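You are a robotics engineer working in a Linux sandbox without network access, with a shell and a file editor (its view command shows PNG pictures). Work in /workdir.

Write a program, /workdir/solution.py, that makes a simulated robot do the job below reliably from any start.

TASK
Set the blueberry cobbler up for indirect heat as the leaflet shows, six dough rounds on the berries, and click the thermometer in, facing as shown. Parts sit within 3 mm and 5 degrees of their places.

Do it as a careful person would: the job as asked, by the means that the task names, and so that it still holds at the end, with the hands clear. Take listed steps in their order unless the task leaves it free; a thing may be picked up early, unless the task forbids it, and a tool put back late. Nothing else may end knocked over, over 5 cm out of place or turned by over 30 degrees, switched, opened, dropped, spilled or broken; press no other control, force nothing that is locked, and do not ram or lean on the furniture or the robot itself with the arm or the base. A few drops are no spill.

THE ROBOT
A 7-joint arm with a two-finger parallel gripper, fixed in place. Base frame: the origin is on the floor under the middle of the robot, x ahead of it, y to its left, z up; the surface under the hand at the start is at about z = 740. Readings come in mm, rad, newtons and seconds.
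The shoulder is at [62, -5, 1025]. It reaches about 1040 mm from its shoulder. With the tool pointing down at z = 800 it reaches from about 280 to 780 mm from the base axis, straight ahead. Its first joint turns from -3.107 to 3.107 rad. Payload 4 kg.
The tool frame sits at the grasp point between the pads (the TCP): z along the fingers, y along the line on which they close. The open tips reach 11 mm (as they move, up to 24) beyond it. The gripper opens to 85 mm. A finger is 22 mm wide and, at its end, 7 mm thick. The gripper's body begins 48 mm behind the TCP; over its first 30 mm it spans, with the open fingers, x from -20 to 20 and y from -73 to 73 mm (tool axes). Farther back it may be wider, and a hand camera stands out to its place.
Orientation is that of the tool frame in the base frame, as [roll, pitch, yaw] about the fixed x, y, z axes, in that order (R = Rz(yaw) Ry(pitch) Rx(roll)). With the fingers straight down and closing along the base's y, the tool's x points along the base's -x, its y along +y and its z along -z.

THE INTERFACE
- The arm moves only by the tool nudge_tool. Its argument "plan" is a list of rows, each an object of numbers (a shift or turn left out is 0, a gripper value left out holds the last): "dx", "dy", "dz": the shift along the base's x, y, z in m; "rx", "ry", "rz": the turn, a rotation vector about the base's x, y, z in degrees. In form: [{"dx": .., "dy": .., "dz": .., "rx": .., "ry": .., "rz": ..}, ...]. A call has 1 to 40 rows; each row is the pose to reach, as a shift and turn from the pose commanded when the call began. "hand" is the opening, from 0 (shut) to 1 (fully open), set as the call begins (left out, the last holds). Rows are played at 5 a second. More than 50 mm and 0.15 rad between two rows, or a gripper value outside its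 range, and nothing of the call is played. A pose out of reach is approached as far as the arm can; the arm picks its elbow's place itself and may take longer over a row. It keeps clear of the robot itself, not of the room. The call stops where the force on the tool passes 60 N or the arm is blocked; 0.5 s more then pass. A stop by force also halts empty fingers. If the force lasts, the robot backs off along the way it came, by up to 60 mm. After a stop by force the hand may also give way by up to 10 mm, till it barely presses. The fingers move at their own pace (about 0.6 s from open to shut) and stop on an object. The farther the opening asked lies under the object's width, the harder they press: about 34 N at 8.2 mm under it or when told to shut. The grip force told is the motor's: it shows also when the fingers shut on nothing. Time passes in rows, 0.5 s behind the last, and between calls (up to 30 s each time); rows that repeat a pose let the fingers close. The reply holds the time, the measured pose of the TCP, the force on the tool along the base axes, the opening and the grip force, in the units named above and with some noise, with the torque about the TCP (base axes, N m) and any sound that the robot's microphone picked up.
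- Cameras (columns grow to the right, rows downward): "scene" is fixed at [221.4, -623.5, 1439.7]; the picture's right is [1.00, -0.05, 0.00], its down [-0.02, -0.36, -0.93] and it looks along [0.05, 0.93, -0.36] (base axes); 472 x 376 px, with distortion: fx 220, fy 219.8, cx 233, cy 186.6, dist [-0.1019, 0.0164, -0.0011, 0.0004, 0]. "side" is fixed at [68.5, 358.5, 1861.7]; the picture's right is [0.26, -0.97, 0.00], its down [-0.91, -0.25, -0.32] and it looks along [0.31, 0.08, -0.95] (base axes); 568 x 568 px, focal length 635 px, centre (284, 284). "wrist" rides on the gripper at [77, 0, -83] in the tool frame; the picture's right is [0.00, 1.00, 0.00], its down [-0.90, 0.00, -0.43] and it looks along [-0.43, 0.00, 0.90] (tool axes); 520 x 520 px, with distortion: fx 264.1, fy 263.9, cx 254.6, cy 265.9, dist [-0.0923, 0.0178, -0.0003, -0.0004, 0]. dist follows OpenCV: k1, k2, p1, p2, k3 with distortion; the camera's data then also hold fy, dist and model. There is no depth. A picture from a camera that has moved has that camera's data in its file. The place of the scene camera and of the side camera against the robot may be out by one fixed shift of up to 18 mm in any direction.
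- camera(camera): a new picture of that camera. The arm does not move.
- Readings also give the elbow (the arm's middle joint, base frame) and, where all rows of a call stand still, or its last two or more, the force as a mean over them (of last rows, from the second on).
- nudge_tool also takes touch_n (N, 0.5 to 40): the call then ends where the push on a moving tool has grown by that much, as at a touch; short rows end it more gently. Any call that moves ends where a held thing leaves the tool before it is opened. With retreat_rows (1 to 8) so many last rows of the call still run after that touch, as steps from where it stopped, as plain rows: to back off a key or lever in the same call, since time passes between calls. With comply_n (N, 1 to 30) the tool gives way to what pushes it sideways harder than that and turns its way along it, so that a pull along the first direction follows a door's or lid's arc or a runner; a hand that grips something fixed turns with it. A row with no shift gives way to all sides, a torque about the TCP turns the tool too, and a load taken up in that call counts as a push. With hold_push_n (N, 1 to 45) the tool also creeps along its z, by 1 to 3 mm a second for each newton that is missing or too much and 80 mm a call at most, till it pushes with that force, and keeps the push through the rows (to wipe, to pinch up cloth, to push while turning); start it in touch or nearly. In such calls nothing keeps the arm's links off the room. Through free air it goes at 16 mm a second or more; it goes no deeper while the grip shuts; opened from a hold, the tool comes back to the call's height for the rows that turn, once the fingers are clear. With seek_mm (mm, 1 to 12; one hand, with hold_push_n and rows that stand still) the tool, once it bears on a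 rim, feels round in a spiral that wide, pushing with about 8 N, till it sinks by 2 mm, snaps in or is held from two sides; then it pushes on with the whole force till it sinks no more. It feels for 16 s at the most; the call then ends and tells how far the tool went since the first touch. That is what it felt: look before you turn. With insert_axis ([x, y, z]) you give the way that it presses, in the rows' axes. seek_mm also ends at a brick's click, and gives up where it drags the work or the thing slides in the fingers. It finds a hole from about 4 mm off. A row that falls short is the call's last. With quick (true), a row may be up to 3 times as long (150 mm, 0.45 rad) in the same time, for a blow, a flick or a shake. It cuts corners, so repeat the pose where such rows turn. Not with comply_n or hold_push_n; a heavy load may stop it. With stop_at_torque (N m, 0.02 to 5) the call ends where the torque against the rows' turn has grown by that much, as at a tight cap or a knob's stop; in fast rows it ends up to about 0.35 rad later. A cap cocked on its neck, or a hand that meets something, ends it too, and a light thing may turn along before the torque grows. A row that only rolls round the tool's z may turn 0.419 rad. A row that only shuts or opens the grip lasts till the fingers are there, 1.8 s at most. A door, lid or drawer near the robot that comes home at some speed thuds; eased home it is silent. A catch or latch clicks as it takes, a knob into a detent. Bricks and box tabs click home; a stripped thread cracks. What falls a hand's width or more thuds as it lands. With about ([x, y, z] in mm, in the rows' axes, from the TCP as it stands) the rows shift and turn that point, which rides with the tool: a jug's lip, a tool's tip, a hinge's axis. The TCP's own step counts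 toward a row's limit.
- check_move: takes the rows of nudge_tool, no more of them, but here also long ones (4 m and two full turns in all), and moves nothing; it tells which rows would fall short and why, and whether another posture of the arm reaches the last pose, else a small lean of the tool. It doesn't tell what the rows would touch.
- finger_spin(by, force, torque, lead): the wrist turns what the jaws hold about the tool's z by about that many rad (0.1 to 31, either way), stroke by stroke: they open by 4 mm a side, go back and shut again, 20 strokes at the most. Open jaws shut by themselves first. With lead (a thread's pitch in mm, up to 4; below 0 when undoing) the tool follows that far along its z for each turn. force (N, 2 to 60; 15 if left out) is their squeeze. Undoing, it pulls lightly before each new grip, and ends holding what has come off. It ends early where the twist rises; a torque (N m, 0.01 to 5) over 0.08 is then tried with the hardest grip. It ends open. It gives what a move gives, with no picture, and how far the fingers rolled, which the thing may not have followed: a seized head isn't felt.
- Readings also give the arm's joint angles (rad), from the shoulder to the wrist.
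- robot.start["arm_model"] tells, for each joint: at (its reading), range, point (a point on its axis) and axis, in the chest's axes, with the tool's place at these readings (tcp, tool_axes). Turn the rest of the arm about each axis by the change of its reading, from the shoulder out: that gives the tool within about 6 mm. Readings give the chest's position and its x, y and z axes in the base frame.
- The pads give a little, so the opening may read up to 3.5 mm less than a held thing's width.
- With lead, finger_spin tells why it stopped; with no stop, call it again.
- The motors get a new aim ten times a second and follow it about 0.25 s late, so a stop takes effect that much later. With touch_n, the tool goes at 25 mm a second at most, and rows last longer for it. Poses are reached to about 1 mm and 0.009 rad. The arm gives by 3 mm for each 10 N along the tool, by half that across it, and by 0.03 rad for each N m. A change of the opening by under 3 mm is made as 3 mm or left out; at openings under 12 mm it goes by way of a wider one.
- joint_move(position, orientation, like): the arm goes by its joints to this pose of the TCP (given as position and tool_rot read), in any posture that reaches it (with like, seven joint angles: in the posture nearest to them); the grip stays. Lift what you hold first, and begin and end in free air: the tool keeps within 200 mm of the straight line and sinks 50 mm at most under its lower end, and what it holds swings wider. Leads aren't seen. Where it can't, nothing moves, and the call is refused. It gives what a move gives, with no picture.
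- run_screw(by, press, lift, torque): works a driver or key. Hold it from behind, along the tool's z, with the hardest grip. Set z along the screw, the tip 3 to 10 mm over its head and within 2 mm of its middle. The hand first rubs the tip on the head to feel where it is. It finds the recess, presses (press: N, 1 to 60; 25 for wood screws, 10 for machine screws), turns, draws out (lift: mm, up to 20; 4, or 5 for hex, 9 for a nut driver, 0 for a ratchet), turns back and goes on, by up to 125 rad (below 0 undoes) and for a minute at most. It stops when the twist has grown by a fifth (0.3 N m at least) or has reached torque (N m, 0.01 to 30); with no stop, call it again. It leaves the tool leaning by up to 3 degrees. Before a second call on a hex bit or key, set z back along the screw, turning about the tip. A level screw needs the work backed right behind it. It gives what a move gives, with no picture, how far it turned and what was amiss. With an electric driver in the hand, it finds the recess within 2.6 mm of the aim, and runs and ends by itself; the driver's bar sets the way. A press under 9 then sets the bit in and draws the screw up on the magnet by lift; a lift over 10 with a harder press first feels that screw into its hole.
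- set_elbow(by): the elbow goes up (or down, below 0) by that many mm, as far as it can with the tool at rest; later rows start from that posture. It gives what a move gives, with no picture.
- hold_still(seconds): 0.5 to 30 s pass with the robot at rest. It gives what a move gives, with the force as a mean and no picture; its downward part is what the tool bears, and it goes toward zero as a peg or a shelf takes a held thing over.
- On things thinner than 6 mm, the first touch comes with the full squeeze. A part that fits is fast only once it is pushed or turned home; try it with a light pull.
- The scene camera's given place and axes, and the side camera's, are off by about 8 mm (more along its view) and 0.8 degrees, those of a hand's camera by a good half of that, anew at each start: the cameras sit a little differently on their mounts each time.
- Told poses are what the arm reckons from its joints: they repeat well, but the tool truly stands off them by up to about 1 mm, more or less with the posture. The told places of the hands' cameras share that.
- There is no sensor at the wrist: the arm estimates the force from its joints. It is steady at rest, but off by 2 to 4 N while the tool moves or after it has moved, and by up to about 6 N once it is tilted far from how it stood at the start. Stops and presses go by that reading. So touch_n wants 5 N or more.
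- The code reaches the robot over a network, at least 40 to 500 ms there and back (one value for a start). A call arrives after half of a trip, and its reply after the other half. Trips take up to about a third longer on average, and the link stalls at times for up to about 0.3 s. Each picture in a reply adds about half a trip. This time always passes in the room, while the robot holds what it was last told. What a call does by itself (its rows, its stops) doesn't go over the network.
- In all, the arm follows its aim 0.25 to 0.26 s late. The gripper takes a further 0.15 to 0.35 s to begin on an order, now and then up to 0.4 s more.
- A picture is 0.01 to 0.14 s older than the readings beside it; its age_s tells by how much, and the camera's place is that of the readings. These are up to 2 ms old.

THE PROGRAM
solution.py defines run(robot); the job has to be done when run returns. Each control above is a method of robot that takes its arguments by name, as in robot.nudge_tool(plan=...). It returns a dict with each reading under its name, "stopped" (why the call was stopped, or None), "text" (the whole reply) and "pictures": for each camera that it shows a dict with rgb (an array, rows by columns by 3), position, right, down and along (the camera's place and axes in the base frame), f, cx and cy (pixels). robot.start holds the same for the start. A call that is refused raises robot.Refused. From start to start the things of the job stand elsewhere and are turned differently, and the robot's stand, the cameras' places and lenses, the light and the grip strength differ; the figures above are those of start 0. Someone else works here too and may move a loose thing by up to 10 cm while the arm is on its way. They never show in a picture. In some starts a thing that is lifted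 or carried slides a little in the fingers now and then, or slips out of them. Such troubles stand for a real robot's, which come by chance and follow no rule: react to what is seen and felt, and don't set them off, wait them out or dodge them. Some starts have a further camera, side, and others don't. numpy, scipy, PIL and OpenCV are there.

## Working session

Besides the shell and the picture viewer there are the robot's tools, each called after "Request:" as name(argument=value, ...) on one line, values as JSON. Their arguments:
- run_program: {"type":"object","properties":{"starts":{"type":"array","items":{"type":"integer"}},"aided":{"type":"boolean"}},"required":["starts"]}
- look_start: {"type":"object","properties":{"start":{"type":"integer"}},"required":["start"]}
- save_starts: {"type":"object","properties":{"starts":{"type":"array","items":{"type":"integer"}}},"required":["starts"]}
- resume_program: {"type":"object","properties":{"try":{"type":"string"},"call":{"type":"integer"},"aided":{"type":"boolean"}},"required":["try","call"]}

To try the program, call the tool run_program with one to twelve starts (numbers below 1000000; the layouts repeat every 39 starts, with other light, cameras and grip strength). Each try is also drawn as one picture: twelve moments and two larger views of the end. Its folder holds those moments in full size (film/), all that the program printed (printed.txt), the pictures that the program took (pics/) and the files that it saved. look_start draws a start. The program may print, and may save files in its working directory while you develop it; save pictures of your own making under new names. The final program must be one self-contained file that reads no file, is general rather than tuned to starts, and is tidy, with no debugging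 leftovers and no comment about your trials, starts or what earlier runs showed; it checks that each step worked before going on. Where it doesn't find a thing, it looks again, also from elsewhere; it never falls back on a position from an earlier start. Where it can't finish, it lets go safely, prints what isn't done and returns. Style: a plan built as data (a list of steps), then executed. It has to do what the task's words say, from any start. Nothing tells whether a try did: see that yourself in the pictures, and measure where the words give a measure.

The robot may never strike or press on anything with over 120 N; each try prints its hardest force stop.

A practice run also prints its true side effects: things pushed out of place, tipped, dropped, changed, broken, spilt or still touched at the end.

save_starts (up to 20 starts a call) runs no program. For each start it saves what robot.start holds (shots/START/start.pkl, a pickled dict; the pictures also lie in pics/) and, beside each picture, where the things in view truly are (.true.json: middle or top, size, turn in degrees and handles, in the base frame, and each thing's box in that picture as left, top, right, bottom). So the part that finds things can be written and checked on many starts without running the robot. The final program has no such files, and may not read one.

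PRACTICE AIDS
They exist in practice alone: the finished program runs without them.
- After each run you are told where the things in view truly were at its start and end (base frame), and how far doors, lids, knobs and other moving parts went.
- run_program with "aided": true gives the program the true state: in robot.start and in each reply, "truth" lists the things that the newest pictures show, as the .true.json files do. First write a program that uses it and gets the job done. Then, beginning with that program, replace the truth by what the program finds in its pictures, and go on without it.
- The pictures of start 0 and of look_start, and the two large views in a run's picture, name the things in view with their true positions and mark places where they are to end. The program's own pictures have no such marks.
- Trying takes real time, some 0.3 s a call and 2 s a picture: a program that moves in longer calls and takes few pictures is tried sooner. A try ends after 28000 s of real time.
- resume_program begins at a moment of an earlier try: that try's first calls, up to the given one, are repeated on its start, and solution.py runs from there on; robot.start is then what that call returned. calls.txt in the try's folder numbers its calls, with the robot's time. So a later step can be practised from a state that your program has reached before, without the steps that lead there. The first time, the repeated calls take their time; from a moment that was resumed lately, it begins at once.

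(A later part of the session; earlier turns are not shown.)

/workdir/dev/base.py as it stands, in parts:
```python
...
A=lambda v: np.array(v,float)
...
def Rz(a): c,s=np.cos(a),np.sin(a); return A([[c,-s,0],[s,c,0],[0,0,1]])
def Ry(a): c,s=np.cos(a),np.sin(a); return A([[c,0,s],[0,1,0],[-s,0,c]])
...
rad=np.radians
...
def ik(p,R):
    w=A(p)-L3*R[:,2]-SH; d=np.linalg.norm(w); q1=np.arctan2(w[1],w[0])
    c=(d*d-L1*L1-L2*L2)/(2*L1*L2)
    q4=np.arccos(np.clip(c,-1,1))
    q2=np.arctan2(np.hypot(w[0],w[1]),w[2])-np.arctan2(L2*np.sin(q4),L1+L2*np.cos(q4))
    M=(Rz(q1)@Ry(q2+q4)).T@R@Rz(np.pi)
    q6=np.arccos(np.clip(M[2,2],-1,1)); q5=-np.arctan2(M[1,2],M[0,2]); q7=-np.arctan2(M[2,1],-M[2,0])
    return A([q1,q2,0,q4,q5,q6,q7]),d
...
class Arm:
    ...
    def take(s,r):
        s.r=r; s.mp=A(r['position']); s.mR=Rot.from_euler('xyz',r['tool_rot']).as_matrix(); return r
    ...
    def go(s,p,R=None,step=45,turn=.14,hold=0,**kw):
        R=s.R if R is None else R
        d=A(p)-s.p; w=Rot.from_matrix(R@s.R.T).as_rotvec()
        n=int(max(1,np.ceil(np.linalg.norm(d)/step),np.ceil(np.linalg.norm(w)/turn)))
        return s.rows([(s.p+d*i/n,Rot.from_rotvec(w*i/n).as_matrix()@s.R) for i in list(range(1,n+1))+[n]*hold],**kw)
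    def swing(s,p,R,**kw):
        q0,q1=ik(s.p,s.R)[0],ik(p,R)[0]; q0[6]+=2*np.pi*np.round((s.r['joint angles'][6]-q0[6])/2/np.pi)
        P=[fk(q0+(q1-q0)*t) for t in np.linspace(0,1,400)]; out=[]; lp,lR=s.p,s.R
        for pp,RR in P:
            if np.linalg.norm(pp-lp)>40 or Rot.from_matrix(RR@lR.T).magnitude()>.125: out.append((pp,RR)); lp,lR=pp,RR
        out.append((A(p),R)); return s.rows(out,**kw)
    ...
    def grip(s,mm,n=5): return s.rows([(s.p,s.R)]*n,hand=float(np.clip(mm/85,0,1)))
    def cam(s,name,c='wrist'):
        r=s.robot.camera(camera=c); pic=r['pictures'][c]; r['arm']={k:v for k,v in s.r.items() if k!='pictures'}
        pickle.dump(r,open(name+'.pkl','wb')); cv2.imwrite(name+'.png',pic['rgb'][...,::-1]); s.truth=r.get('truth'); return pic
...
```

View /workdir/dev/v.png

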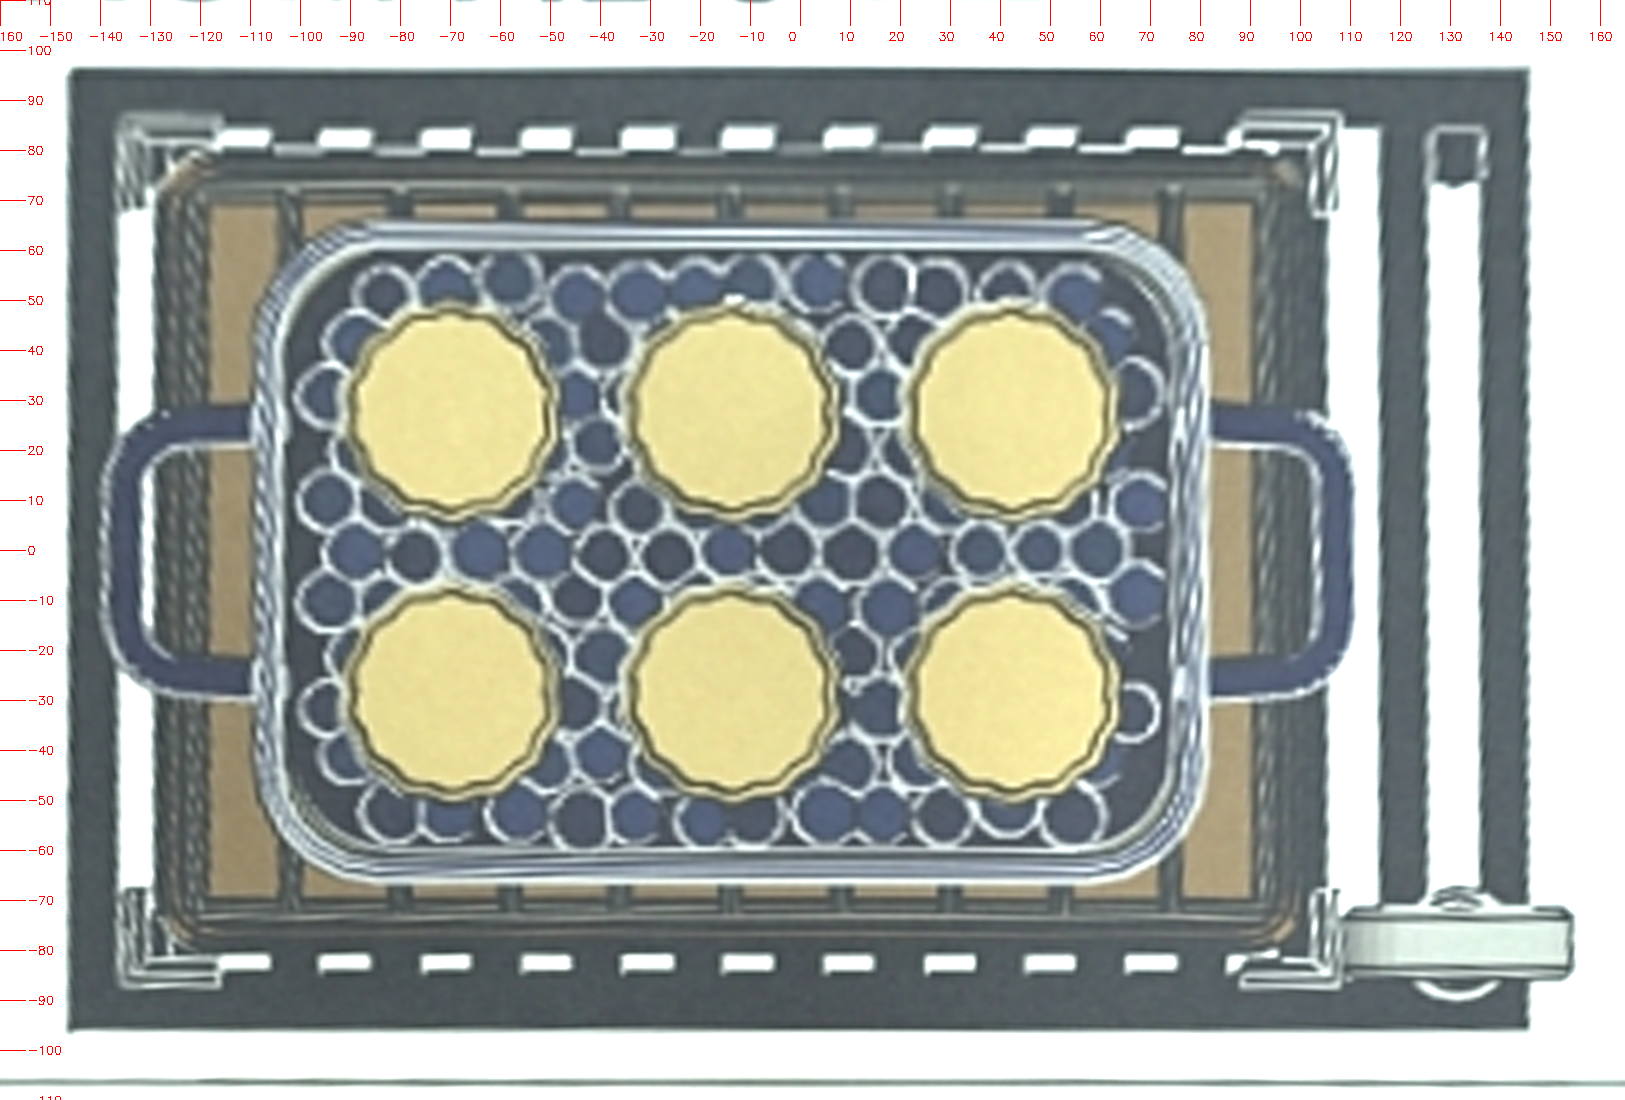

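View /workdir/dev/v2.png

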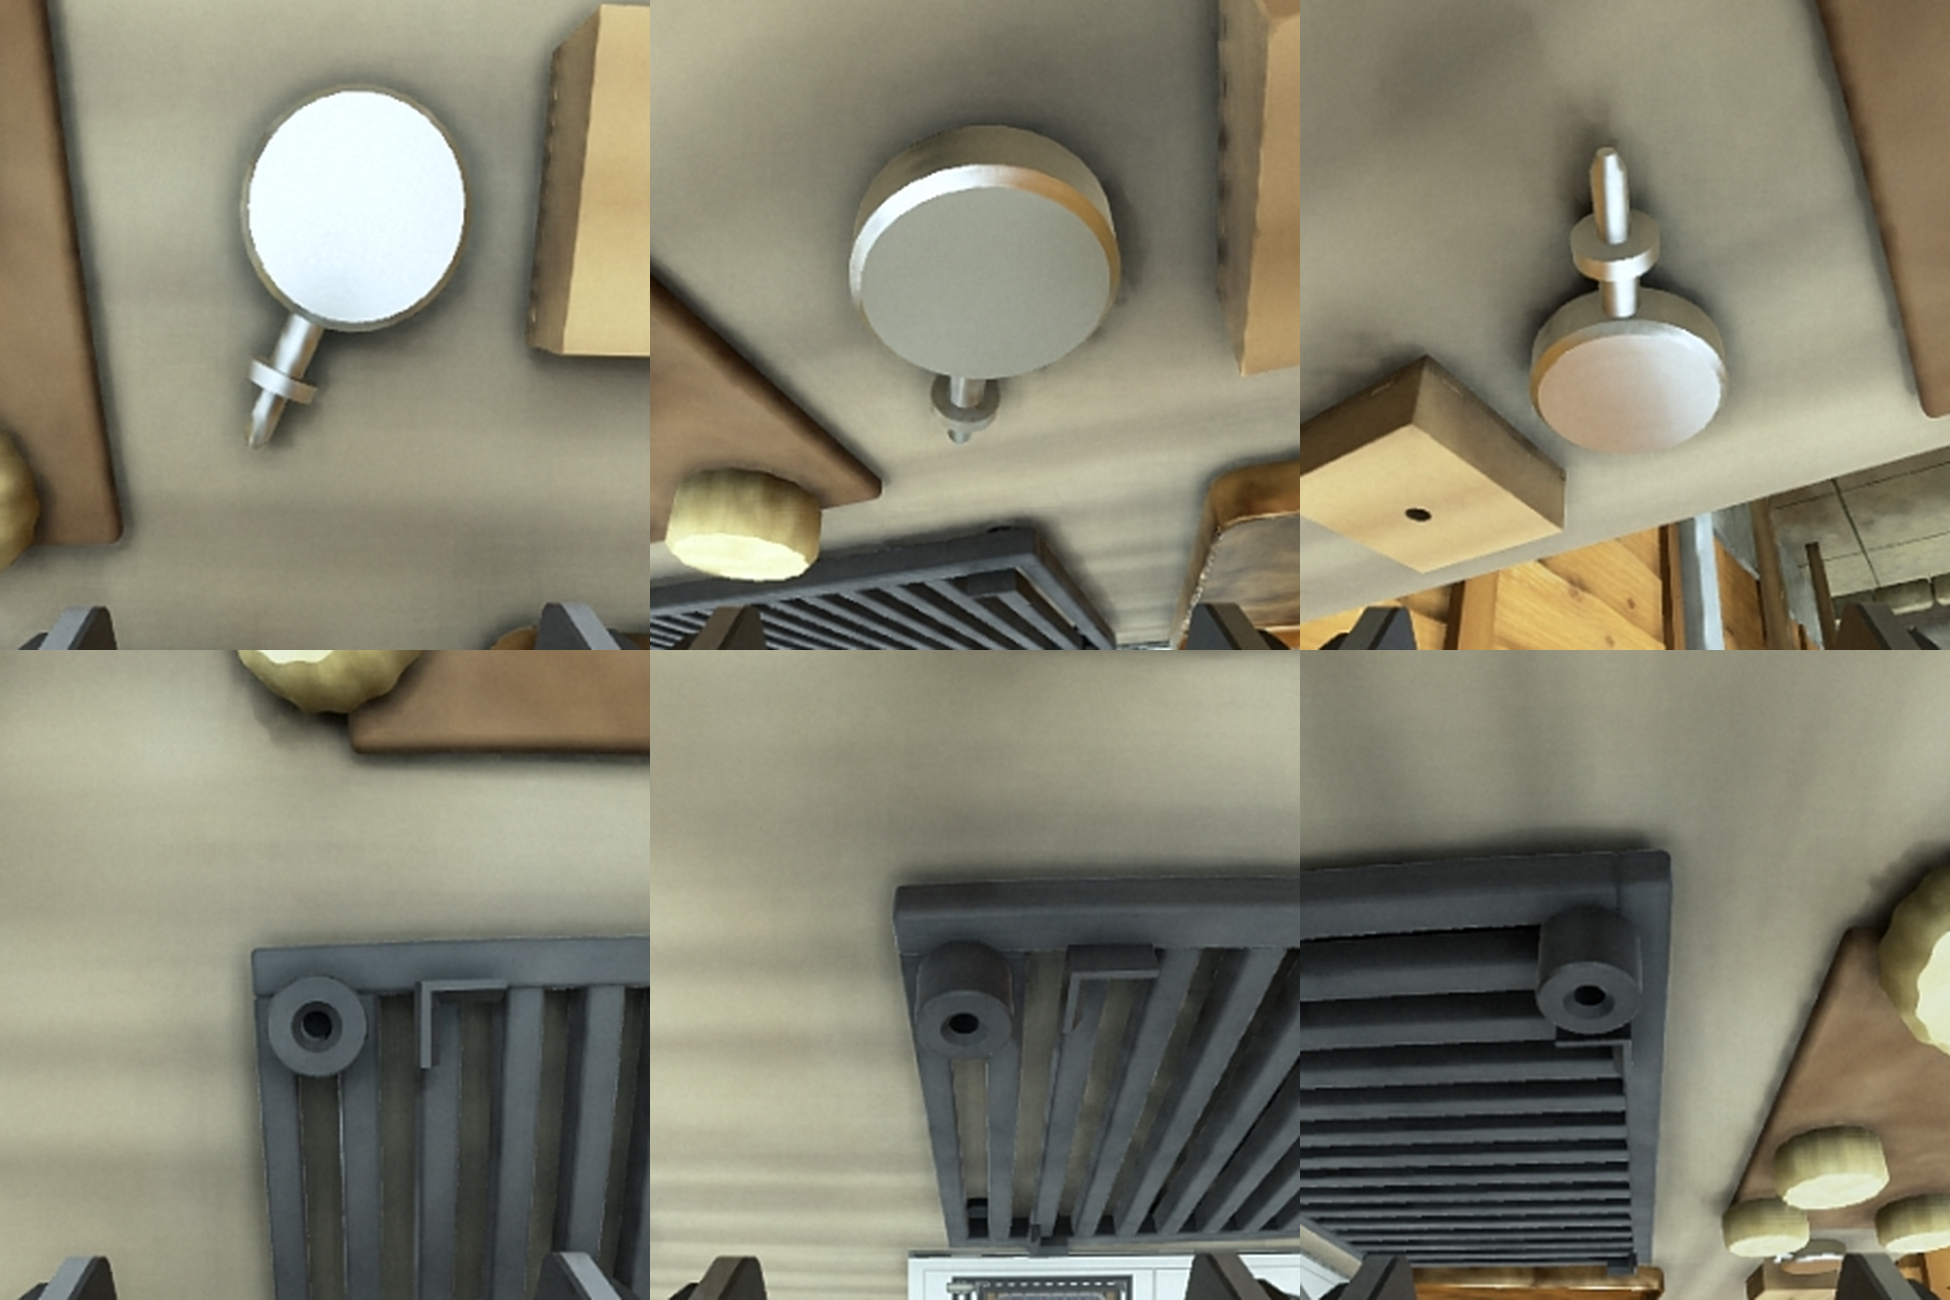

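```bash
cd /workdir/runs/006_start15; python3 -c "
from PIL import Image
W=Image.new('RGB',(1950,1500))
for i,n in enumerate(['sh_a','sh_b','sh_c','di_b','di_d','di_e','tr_a','tr_b','tr_c']):
    W.paste(Image.open(n+'.png').crop((0,0,520,400)).resize((650,500),Image.LANCZOS),(i%3*650,i//3*500))
W.save('/workdir/dev/v2.png')
"
```

```text
(no output)
```

View /workdir/dev/v2.png

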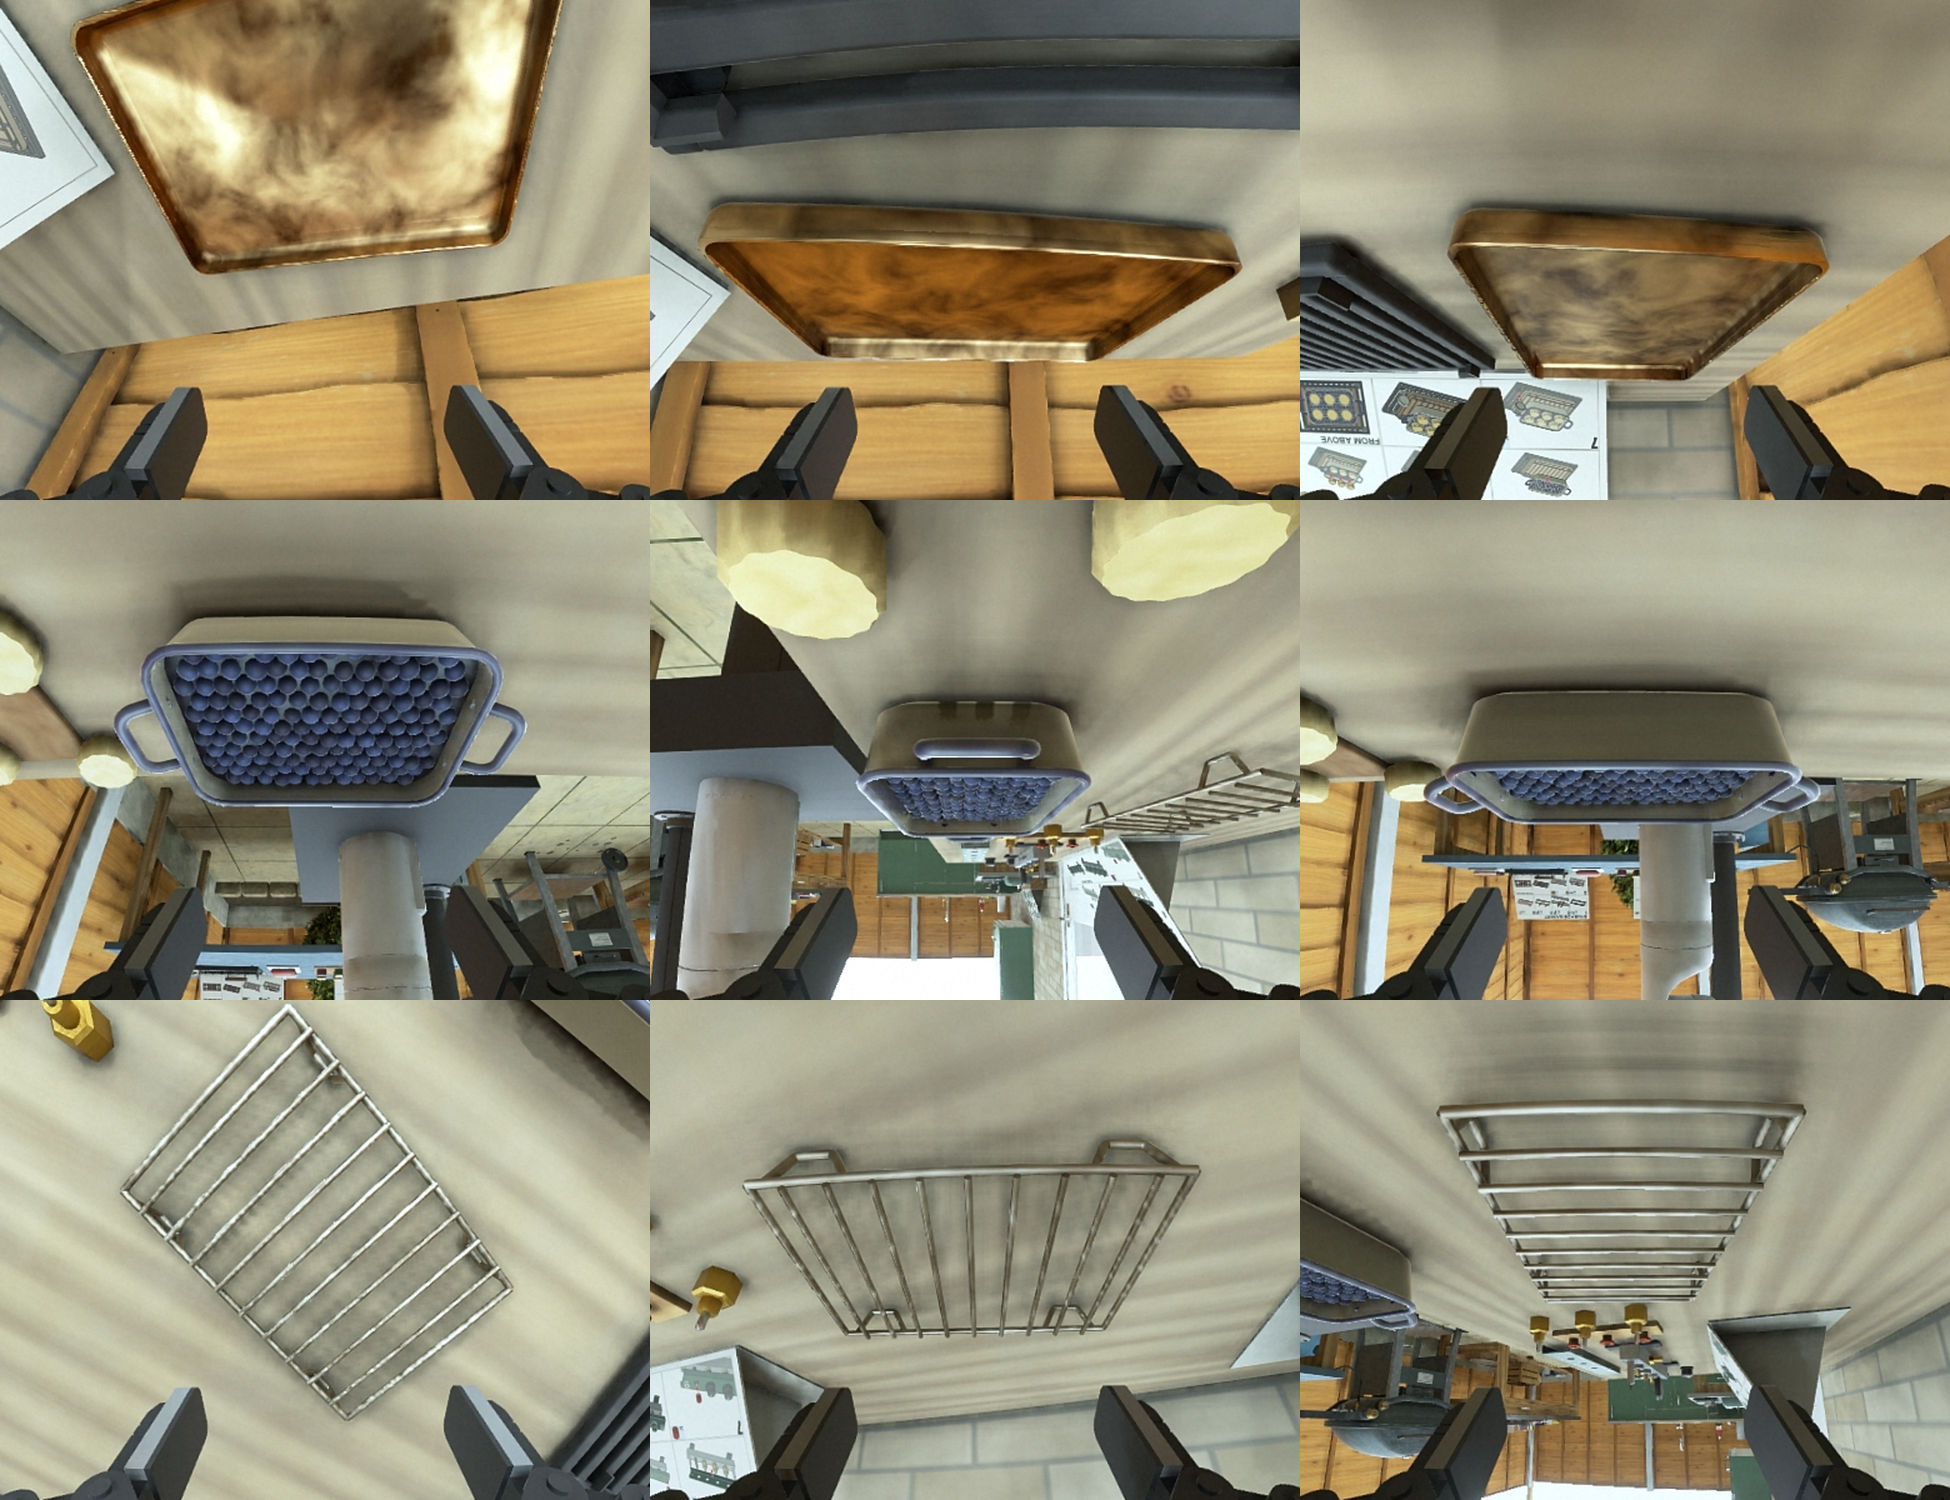

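```bash
cd /workdir; cat > dev/cal.py <<'E'
import sys,glob,os; sys.path.insert(0,'/workdir/dev')
from base import *
from scipy.optimize import least_squares
class View:
    def __init__(s,pic,name=''):
        s.name=name; s.rgb=pic['rgb']; s.K=A([[pic['f'],0,pic['cx']],[0,pic.get('fy',pic['f']),pic['cy']],[0,0,1]]); s.D=A(pic.get('dist',np.zeros(5)))
        s.R0=Rot.from_matrix(np.c_[pic['right'],pic['down'],pic['along']]).as_matrix(); s.p0=A(pic['position']); s.fix(np.zeros(6))
    def fix(s,x): s.R=s.R0@Rot.from_rotvec(x[3:]/100).as_matrix(); s.p=s.p0+s.R0@x[:3]
    def norm(s,uv):
        n=cv2.undistortPointsIter(A(uv).reshape(-1,1,2),s.K,s.D,None,None,(3,30,1e-9)).reshape(-1,2); n=np.c_[n,np.ones(len(n))]; return n/np.linalg.norm(n,axis=1)[:,None]
    def proj(s,P):
        c=(A(P).reshape(-1,3)-s.p)@s.R; x,y=c[:,0]/c[:,2],c[:,1]/c[:,2]; r2=x*x+y*y; k1,k2,p1,p2,k3=s.D; g=1+r2*(k1+r2*(k2+r2*k3))
        return np.c_[s.K[0,0]*(x*g+2*p1*x*y+p2*(r2+2*x*x))+s.K[0,2],s.K[1,1]*(y*g+p1*(r2+2*y*y)+2*p2*x*y)+s.K[1,2]]
    def plane(s,uv,z):
        d=s.norm(uv)@s.R.T; return s.p+d*((z-s.p[2])/d[:,2])[:,None]
def load(d):
    V={}
    for f in sorted(glob.glob(d+'/*.pkl')):
        r=pickle.load(open(f,'rb')); n=os.path.basename(f)[:-4]; V[n]=View(r['pictures']['wrist'],n); V[n].r=r
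    return V
def calibrate(V,verbose=True):
    sift=cv2.SIFT_create(contrastThreshold=.02,enable_precise_upscale=True); mask=np.full((520,520),255,'u1')
    cv2.fillPoly(mask,[np.array([[0,385],[80,375],[135,305],[175,305],[175,450],[345,450],[345,305],[385,305],[440,375],[520,385],[520,520],[0,520]])],0)
    F=[]
    for v in V:
        k,d=sift.detectAndCompute(cv2.cvtColor(v.rgb,cv2.COLOR_RGB2GRAY),mask); F.append((v.norm([p.pt for p in k]) if k else None,d))
    I=[];J=[];a=[];b=[]
    bf=cv2.BFMatcher()
    for i in range(len(V)):
        for j in range(i):
            if F[i][1] is None or F[j][1] is None or len(F[j][1])<2: continue
            ms=[m for m,n in bf.knnMatch(F[i][1],F[j][1],2) if m.distance<.7*n.distance]
            for m in ms: I.append(i);J.append(j);a.append(F[i][0][m.queryIdx]);b.append(F[j][0][m.trainIdx])
    I,J,a,b=map(np.array,(I,J,a,b))
    def res(x,full=False):
        for v in V: v.fix(x)
        R=A([v.R for v in V]);P=A([v.p for v in V])
        u=np.einsum('nij,nj->ni',R[I],a); w=np.einsum('nij,nj->ni',R[J],b); t=P[J]-P[I]; n=np.cross(u,w); nn=np.linalg.norm(n,axis=1)+1e-9
        s1=np.einsum('ni,ni->n',np.cross(t,w),n)/nn**2; s2=np.einsum('ni,ni->n',np.cross(t,u),n)/nn**2
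        e=np.einsum('ni,ni->n',t,n)/nn/np.hypot(s1,s2)*264
        return (e,s1,s2,nn,P[I]+u*s1[:,None]) if full else e
    e,s1,s2,nn,X=res(np.zeros(6),True); k=(abs(e)<20)&(s1>60)&(s2>60)&(s1<900)&(s2<900)&(nn>.1)
    I,J,a,b=I[k],J[k],a[k],b[k]; x=np.zeros(6)
    for sc in (5,2,1,.5): 
        o=least_squares(res,x,loss='cauchy',f_scale=sc); x=o.x
    e=res(x)
    if verbose: print(len(e),'matches, inl',(abs(e)<1).sum(),'med',np.median(abs(e)).round(3),'x',x.round(2),'sd',(np.sqrt(np.diag(np.linalg.inv(o.jac.T@o.jac)))*.4).round(2))
    return x
if __name__=='__main__':
    V=load(sys.argv[1]); L=list(V.values()); x=calibrate(L)
    calibrate([v for v in L if 'leaf' not in v.name]); calibrate(L[::2]); calibrate(L[1::2])
E
python3 dev/cal.py runs/006_start15; python3 dev/cal.py runs/005_start0
```

```text
3847 matches, inl 3014 med 0.219 x [-2.04  2.88  4.19 -0.03 -0.14  0.74] sd [0.06 0.11 0.04 0.01 0.02 0.01]
1067 matches, inl 689 med 0.279 x [-1.86  2.7   4.29  0.01 -0.13  0.66] sd [0.17 0.24 0.21 0.06 0.05 0.03]
651 matches, inl 488 med 0.257 x [-4.3   2.52  3.8   0.08 -0.18  0.71] sd [0.14 0.46 0.28 0.06 0.04 0.03]
940 matches, inl 731 med 0.227 x [-2.3   2.81  4.21 -0.09 -0.14  0.73] sd [0.21 0.23 0.07 0.03 0.04 0.03]
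9181 matches, inl 8173 med 0.172 x [17.15 -1.63 -1.47 -0.05 -0.52 -0.27] sd [7.23 0.43 0.35 0.02 0.02 0.01]
497 matches, inl 360 med 0.245 x [ 1.2556e+02 -2.7370e+01 -2.1480e+01  1.1000e-01 -7.6000e-01 -2.5000e-01] sd [33.31 33.84 16.35  0.1   0.1   0.1 ]
2478 matches, inl 2235 med 0.149 x [-19.02  -3.52   0.31  -0.13  -0.7   -0.36] sd [13.93  0.82  0.67  0.04  0.03  0.02]
1688 matches, inl 1491 med 0.161 x [ 4.92 -2.37 -1.41  0.11 -0.4  -0.31] sd [2.211e+01 1.280e+00 1.000e+00 5.000e-02 5.000e-02 2.000e-02]
```

```bash
cd /workdir; cat > dev/ovl.py <<'E'
from cal import *
def rrect(a,b,r,z,n=8):
    P=[]
    for k,(sx,sy) in enumerate([(1,1),(-1,1),(-1,-1),(1,-1)]):
        for t in np.linspace(0,np.pi/2,n)+k*np.pi/2: P.append([sx*(a-r)+r*np.cos(t),sy*(b-r)+r*np.sin(t),z])
    return A(P+[P[0]])
def circ(x,y,z,r): t=np.linspace(0,2*np.pi,40); return np.c_[x+r*np.cos(t),y+r*np.sin(t),z+0*t]
def dense(P,d=4):
    P=A(P); o=[P[:1]]
    for a,b in zip(P[:-1],P[1:]): n=int(np.linalg.norm(b-a)/d)+1; o.append(a+(b-a)*np.linspace(0,1,n+1)[1:,None])
    return np.vstack(o)
def draw(v,lines,pose,S=4,size=(650,500),gain=1,box=None):
    x,y,z,yaw=pose; im=cv2.resize(np.clip(v.rgb*float(gain),0,255).astype('u1'),None,fx=S,fy=S,interpolation=cv2.INTER_CUBIC); U=[]
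    for L in lines:
        uv=(v.proj(dense(L)@Rz(rad(yaw)).T+[x,y,z])+.5)*S-.5; U.append(uv)
        for u in uv: cv2.circle(im,tuple(int(round(c*16)) for c in u),20,(255,0,0),-1,cv2.LINE_AA,4)
    U=np.vstack(U); lo=np.clip(U.min(0)-30,0,520*S).astype(int); hi=np.clip(U.max(0)+30,0,520*S).astype(int)
    im=im[lo[1]:hi[1],lo[0]:hi[0]]; k=min(size[0]/im.shape[1],size[1]/im.shape[0]); im=cv2.resize(im,None,fx=k,fy=k,interpolation=cv2.INTER_AREA)
    o=np.zeros((size[1],size[0],3),'u1'); o[:im.shape[0],:im.shape[1]]=im[:size[1],:size[0]]; return o
def sheet(ims,n,f='/workdir/dev/v2.png'):
    while len(ims)%n: ims.append(ims[0]*0)
    cv2.imwrite(f,np.vstack([np.hstack(ims[i:i+n]) for i in range(0,len(ims),n)])[...,::-1])
def ortho(v,pose,half,s=4,gain=1):
    x,y,z,yaw=pose; X,Y=np.meshgrid(np.arange(-half[0],half[0],1/s),np.arange(half[1],-half[1],-1/s))
    uv=v.proj(np.c_[X.ravel(),Y.ravel(),0*X.ravel()]@Rz(rad(yaw)).T+[x,y,z]).reshape(*X.shape,2).astype('f')
    return np.clip(cv2.remap(v.rgb,uv[...,0],uv[...,1],cv2.INTER_CUBIC)*float(gain),0,255).astype('u1')
E
cat > dev/t1.py <<'E'
from ovl import *
V=load('/workdir/runs/006_start15'); x=A([-2.04,2.88,4.19,-0.03,-0.14,0.74])
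for v in V.values(): v.fix(x)
G=(452,-446,740,-178); 
g=[rrect(146,96,.5,18),circ(131.5,-79,34,11),circ(131.5,-79,34,3.3),A([[89,-87,26],[108,-87,26],[108,-68,26]])]
gs=[A([[100,-96,18],[146,-96,18],[146,-50,18]]),A([[100,-96,6],[146,-96,6],[146,-50,6]])]+g[1:]
D=(130,-229,740,179); d=[rrect(95,65,24,49),rrect(92,62,22,0),A([[95,25,46],[124,25,46],[124,-25,46],[95,-25,46]]),rrect(89,59,20,28)]
H=(723,-450,740,-95); h=[rrect(115,80,12,20),rrect(113,78,12,0)]
T=(43,-476,740,-18); t=[rrect(107.5,72.5,.5,26)]+[A([[22*i,-73,28.5],[22*i,73,28.5]]) for i in range(-4,5)]
ims=[draw(V[n],gs,G,gain=2) for n in ('sock_a','sock_b','sock_c')]+[draw(V[n],d,D) for n in ('di_a','di_b','di_e')]+[draw(V[n],h,H) for n in ('sh_b','sh_c')]+[draw(V['tr_b'],t,T)]
sheet(ims,3)
E
cd dev; python3 t1.py
```

```text
(no output)
```

View /workdir/dev/v2.png

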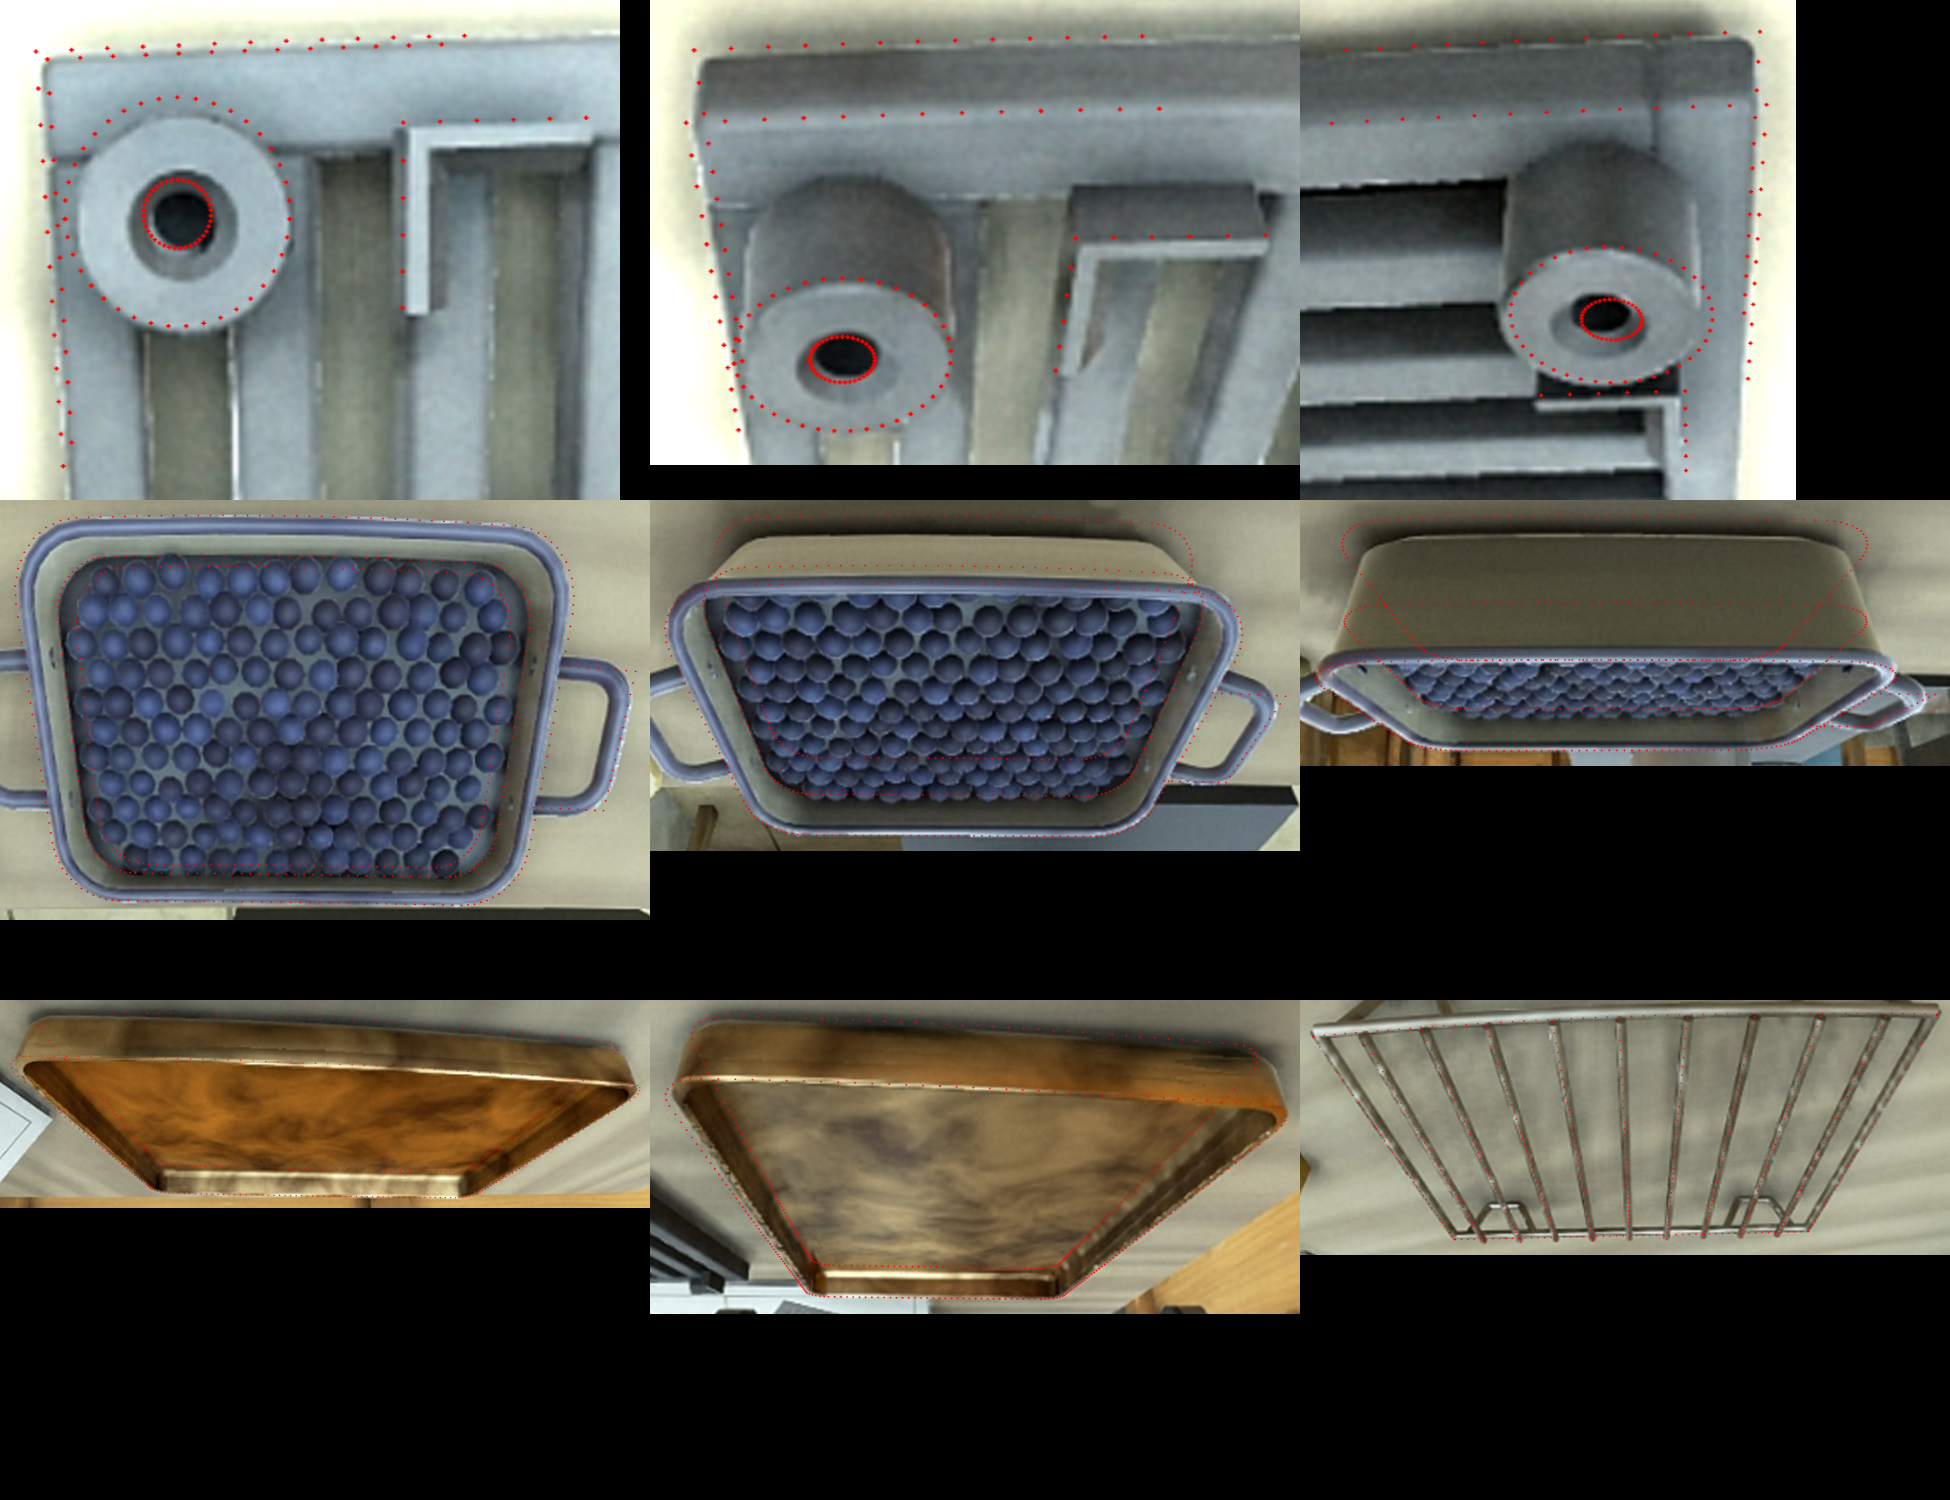

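```bash
cd /workdir
cat >> dev/base.py <<'E'
def tip(w): return 10.3+57.15*(np.sqrt(1-((w/2-5)/57.15)**2)-.755)
def frame(head,lean):
    "camera on the side of heading (deg); fingers lean towards it"
    return Rz(rad(head))@Ry(-rad(lean))@np.diag([1.,-1,-1])
def truth(a,name,cam='side',tag=None):
    a.cam(tag or 'tmp',cam); L=[t for t in a.truth if name in t['name']]
    for t in L: print('   TRUTH',tag,t['name'],t['centre'],t['yaw'],t['tilt'],t['foot_top_z'])
    return L
def still(a,s=1.):
    r=a.take(a.robot.hold_still(seconds=s)); print('   still',r['position'],r['tool_rot'],r['wrist_force'],r['ft_torque'],r['opening'],r['gripper_force']); return r
E
cat dev/base.py > solution.py; cat >> solution.py <<'E'
def run(robot):
    a=Arm(robot); G=A([452,-446,740]); gy=-178; C=G+Rz(rad(gy))@A([-14,0,0])
    def move(name,c,yaw,local,head,lean,w,c2,yaw2,lift=70):
        R=frame(yaw+head,lean); p=A(c)+Rz(rad(yaw))@A(local)-R[:,2]*tip(3)
        print(name,ik(p,R))
        a.swing(A([*p[:2],900]),R,hand=w/85); a.go(p+[0,0,40]); a.go(p,step=15,hold=1); still(a); a.cam(name+'_0')
        a.grip(0,7); still(a); truth(a,name,tag=name+'_s1'); a.cam(name+'_1')
        a.go(p+[0,0,10],step=5); truth(a,name); a.go(p+[0,0,lift],step=15); still(a); truth(a,name,tag=name+'_s2'); a.cam(name+'_2'); a.cam(name+'_c2','scene')
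        R2=frame(yaw2+head,lean); p2=A(c2)+Rz(rad(yaw2))@A(local)-R2[:,2]*tip(3); print(ik(p2,R2))
        a.go(A([*p[:2],p2[2]+50]),step=20); a.swing(p2+[0,0,50],R2); truth(a,name); a.cam(name+'_3')
        a.go(p2+[0,0,1],step=8,hold=1); still(a); truth(a,name); a.cam(name+'_4'); a.grip(16); truth(a,name); a.go(p2+[0,0,70],step=20); truth(a,name,tag=name+'_s5')
    move('shield',[723,-450,740],-95,[0,-79,8],0,20,30,C+[0,0,18],gy+180)
    move('trivet',[43,-476,740],-18,[0,0,14],-90,0,68,C+[0,0,20],gy+180)
    move('dish',[130,-229,740],179,[0,62,32],180,0,24,C+[0,0,50],gy+180)
E
```

```text
(no output)
```

Request:
run_program(starts=[15], aided=true)

```text
start 15: the program ran to its end; ended at 109 s after 84 calls; force stops 0; side effects: cb trivet is still touched; picture: runs/007_start15/film.png
truly, at the start (base frame, mm): iron baking grate middle [452.0, -446.0, 757.0], turned -178.0 degrees; heat shield middle [723.0, -450.0, 750.0], turned -95.0 degrees; wire trivet middle [43.0, -476.0, 755.0], turned -18.0 degrees; blueberry dish middle [130.0, -229.0, 766.0], turned 179.0 degrees; dough round middle [514.0, -202.0, 758.0], turned -178.0 degrees; dough round middle [408.0, -192.0, 758.0], turned -56.0 degrees; dough round middle [306.0, -181.0, 754.0], turned 155.0 degrees; dough round middle [517.0, -287.0, 758.0], turned -178.0 degrees; dough round middle [440.0, -279.0, 758.0], turned -86.0 degrees; dough round middle [321.0, -281.0, 757.0], turned -49.0 degrees; grate thermometer middle [608.0, -242.0, 748.0], turned 155.0 degrees; floured board middle [439.0, -242.0, 744.0], turned -178.0 degrees; leaflet middle [495.0, -688.0, 873.0], turned 180.0 degrees
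truly, at the end (base frame, mm): iron baking grate middle [452.0, -446.0, 757.0], turned -178.0 degrees; heat shield middle [477.0, -449.0, 772.0], turned -6.0 degrees; wire trivet middle [466.0, -390.0, 900.0], turned -88.0 degrees; blueberry dish middle [130.0, -229.0, 766.0], turned 179.0 degrees; dough round middle [514.0, -202.0, 758.0], turned -178.0 degrees; dough round middle [408.0, -192.0, 758.0], turned -56.0 degrees; dough round middle [306.0, -181.0, 754.0], turned 155.0 degrees; dough round middle [517.0, -287.0, 758.0], turned -178.0 degrees; dough round middle [440.0, -279.0, 758.0], turned -86.0 degrees; dough round middle [321.0, -281.0, 757.0], turned -49.0 degrees; grate thermometer middle [608.0, -242.0, 748.0], turned 155.0 degrees; floured board middle [439.0, -242.0, 744.0], turned -178.0 degrees; leaflet middle [495.0, -688.0, 873.0], turned 180.0 degrees; wooden block middle [685.0, -225.0, 751.0], turned -180.0 degrees
.2] -> [ 129.1 -291.8  836.1] stop None F [-0.4, -0.5, -0.3] T [-0.1, -0.11, -0.18] op 47.9 35.9 t 76.0
go [ 128.9 -291.   796.2] -> [ 129.6 -294.   800.2] stop None F [-1.0, -2.6, 8.7] T [-0.43, -0.1, 0.2] op 46.1 35.0 t 78.0
   still [129.6, -293.9, 800.2] [3.126, -0.002, -0.016] [-0.8, -2.8, 7.6] [-0.58, -0.2, 0.17] 46.1 34.8
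go [ 128.9 -291.   796.2] -> [ 129.1 -293.5  800.2] stop None F [0.4, -0.2, 8.6] T [-0.69, 0.0, 0.27] op 46.1 34.9 t 82.3
    ['mean force: [0.26, -1.51, 8.32]'] [-1.772, 0.531, -0.572, 2.309, 0.693, 0.45, 0.613]
   still [129.0, -293.4, 799.9] [3.124, -0.002, -0.016] [1.0, -2.2, 5.6] [-0.37, 0.09, -0.14] 46.1 34.4
   TRUTH dish_s1 blueberry dish [130.0, -229.0, 766.0] 179.0 0 [740.0, 792.0]
go [ 128.9 -291.   806.2] -> [ 129.2 -292.5  808.4] stop None F [-0.6, -1.0, 2.6] T [-0.35, 0.04, -0.08] op 43.9 29.1 t 86.0
   TRUTH None blueberry dish [130.0, -229.0, 766.0] 179.0 0 [740.0, 792.0]
go [ 128.9 -291.   866.2] -> [ 129.2 -291.5  866.5] stop None F [-0.3, -0.6, -1.4] T [-0.17, 0.04, 0.15] op 43.9 35.2 t 88.7
   still [129.2, -291.5, 866.1] [-3.14, 0.0, -0.016] [-0.1, -0.5, -1.2] [-0.17, 0.14, 0.17] 43.9 34.6
   TRUTH dish_s2 blueberry dish [130.0, -229.0, 766.0] 179.0 0 [740.0, 792.0]
(array([-0.75964932,  0.7708753 ,  0.        ,  1.37499131, -0.        ,
        0.99572604, -2.34703675]), np.float64(572.1189975968962))
go [ 128.9 -291.   896.2] -> [ 129.1 -291.3  896.3] stop None F [0.1, -0.3, -1.1] T [-0.24, 0.01, -0.07] op 43.9 35.6 t 92.7
go [ 463.8 -383.5  896.2] -> [ 463.6 -384.   896.3] stop None F [0.0, 0.0, -0.2] T [-0.19, 0.02, -0.06] op 43.9 35.2 t 99.0
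   TRUTH None blueberry dish [130.0, -229.0, 766.0] 179.0 0 [740.0, 792.0]
go [ 463.8 -383.5  847.2] -> [ 464.  -383.7  847.3] stop None F [1.1, -0.2, -0.7] T [-0.26, 0.12, -0.27] op 43.9 35.3 t 102.2
   still [464.1, -383.9, 847.6] [3.141, -0.003, -3.105] [1.1, -0.2, -0.8] [-0.26, 0.11, -0.27] 43.9 35.3
   TRUTH None blueberry dish [130.0, -229.0, 766.0] 179.0 0 [740.0, 792.0]
go [ 463.8 -383.5  847.2] -> [ 464.1 -383.9  847.6] stop None F [1.3, -0.1, -0.6] T [-0.28, 0.13, -0.27] op 43.9 35.0 t 106.5
    ['mean force: [1.21, -0.18, -0.71]'] [-0.756, 0.771, 0.01, 1.368, -0.005, 1.005, -2.339]
   TRUTH None blueberry dish [130.0, -229.0, 766.0] 179.0 0 [740.0, 792.0]
go [ 463.8 -383.5  916.2] -> [ 463.7 -384.3  916.6] stop None F [-0.5, -0.9, -1.9] T [-0.16, -0.15, -0.28] op 43.9 35.1 t 108.6
   TRUTH dish_s5 blueberry dish [130.0, -229.0, 766.0] 179.0 0 [740.0, 792.0]
```

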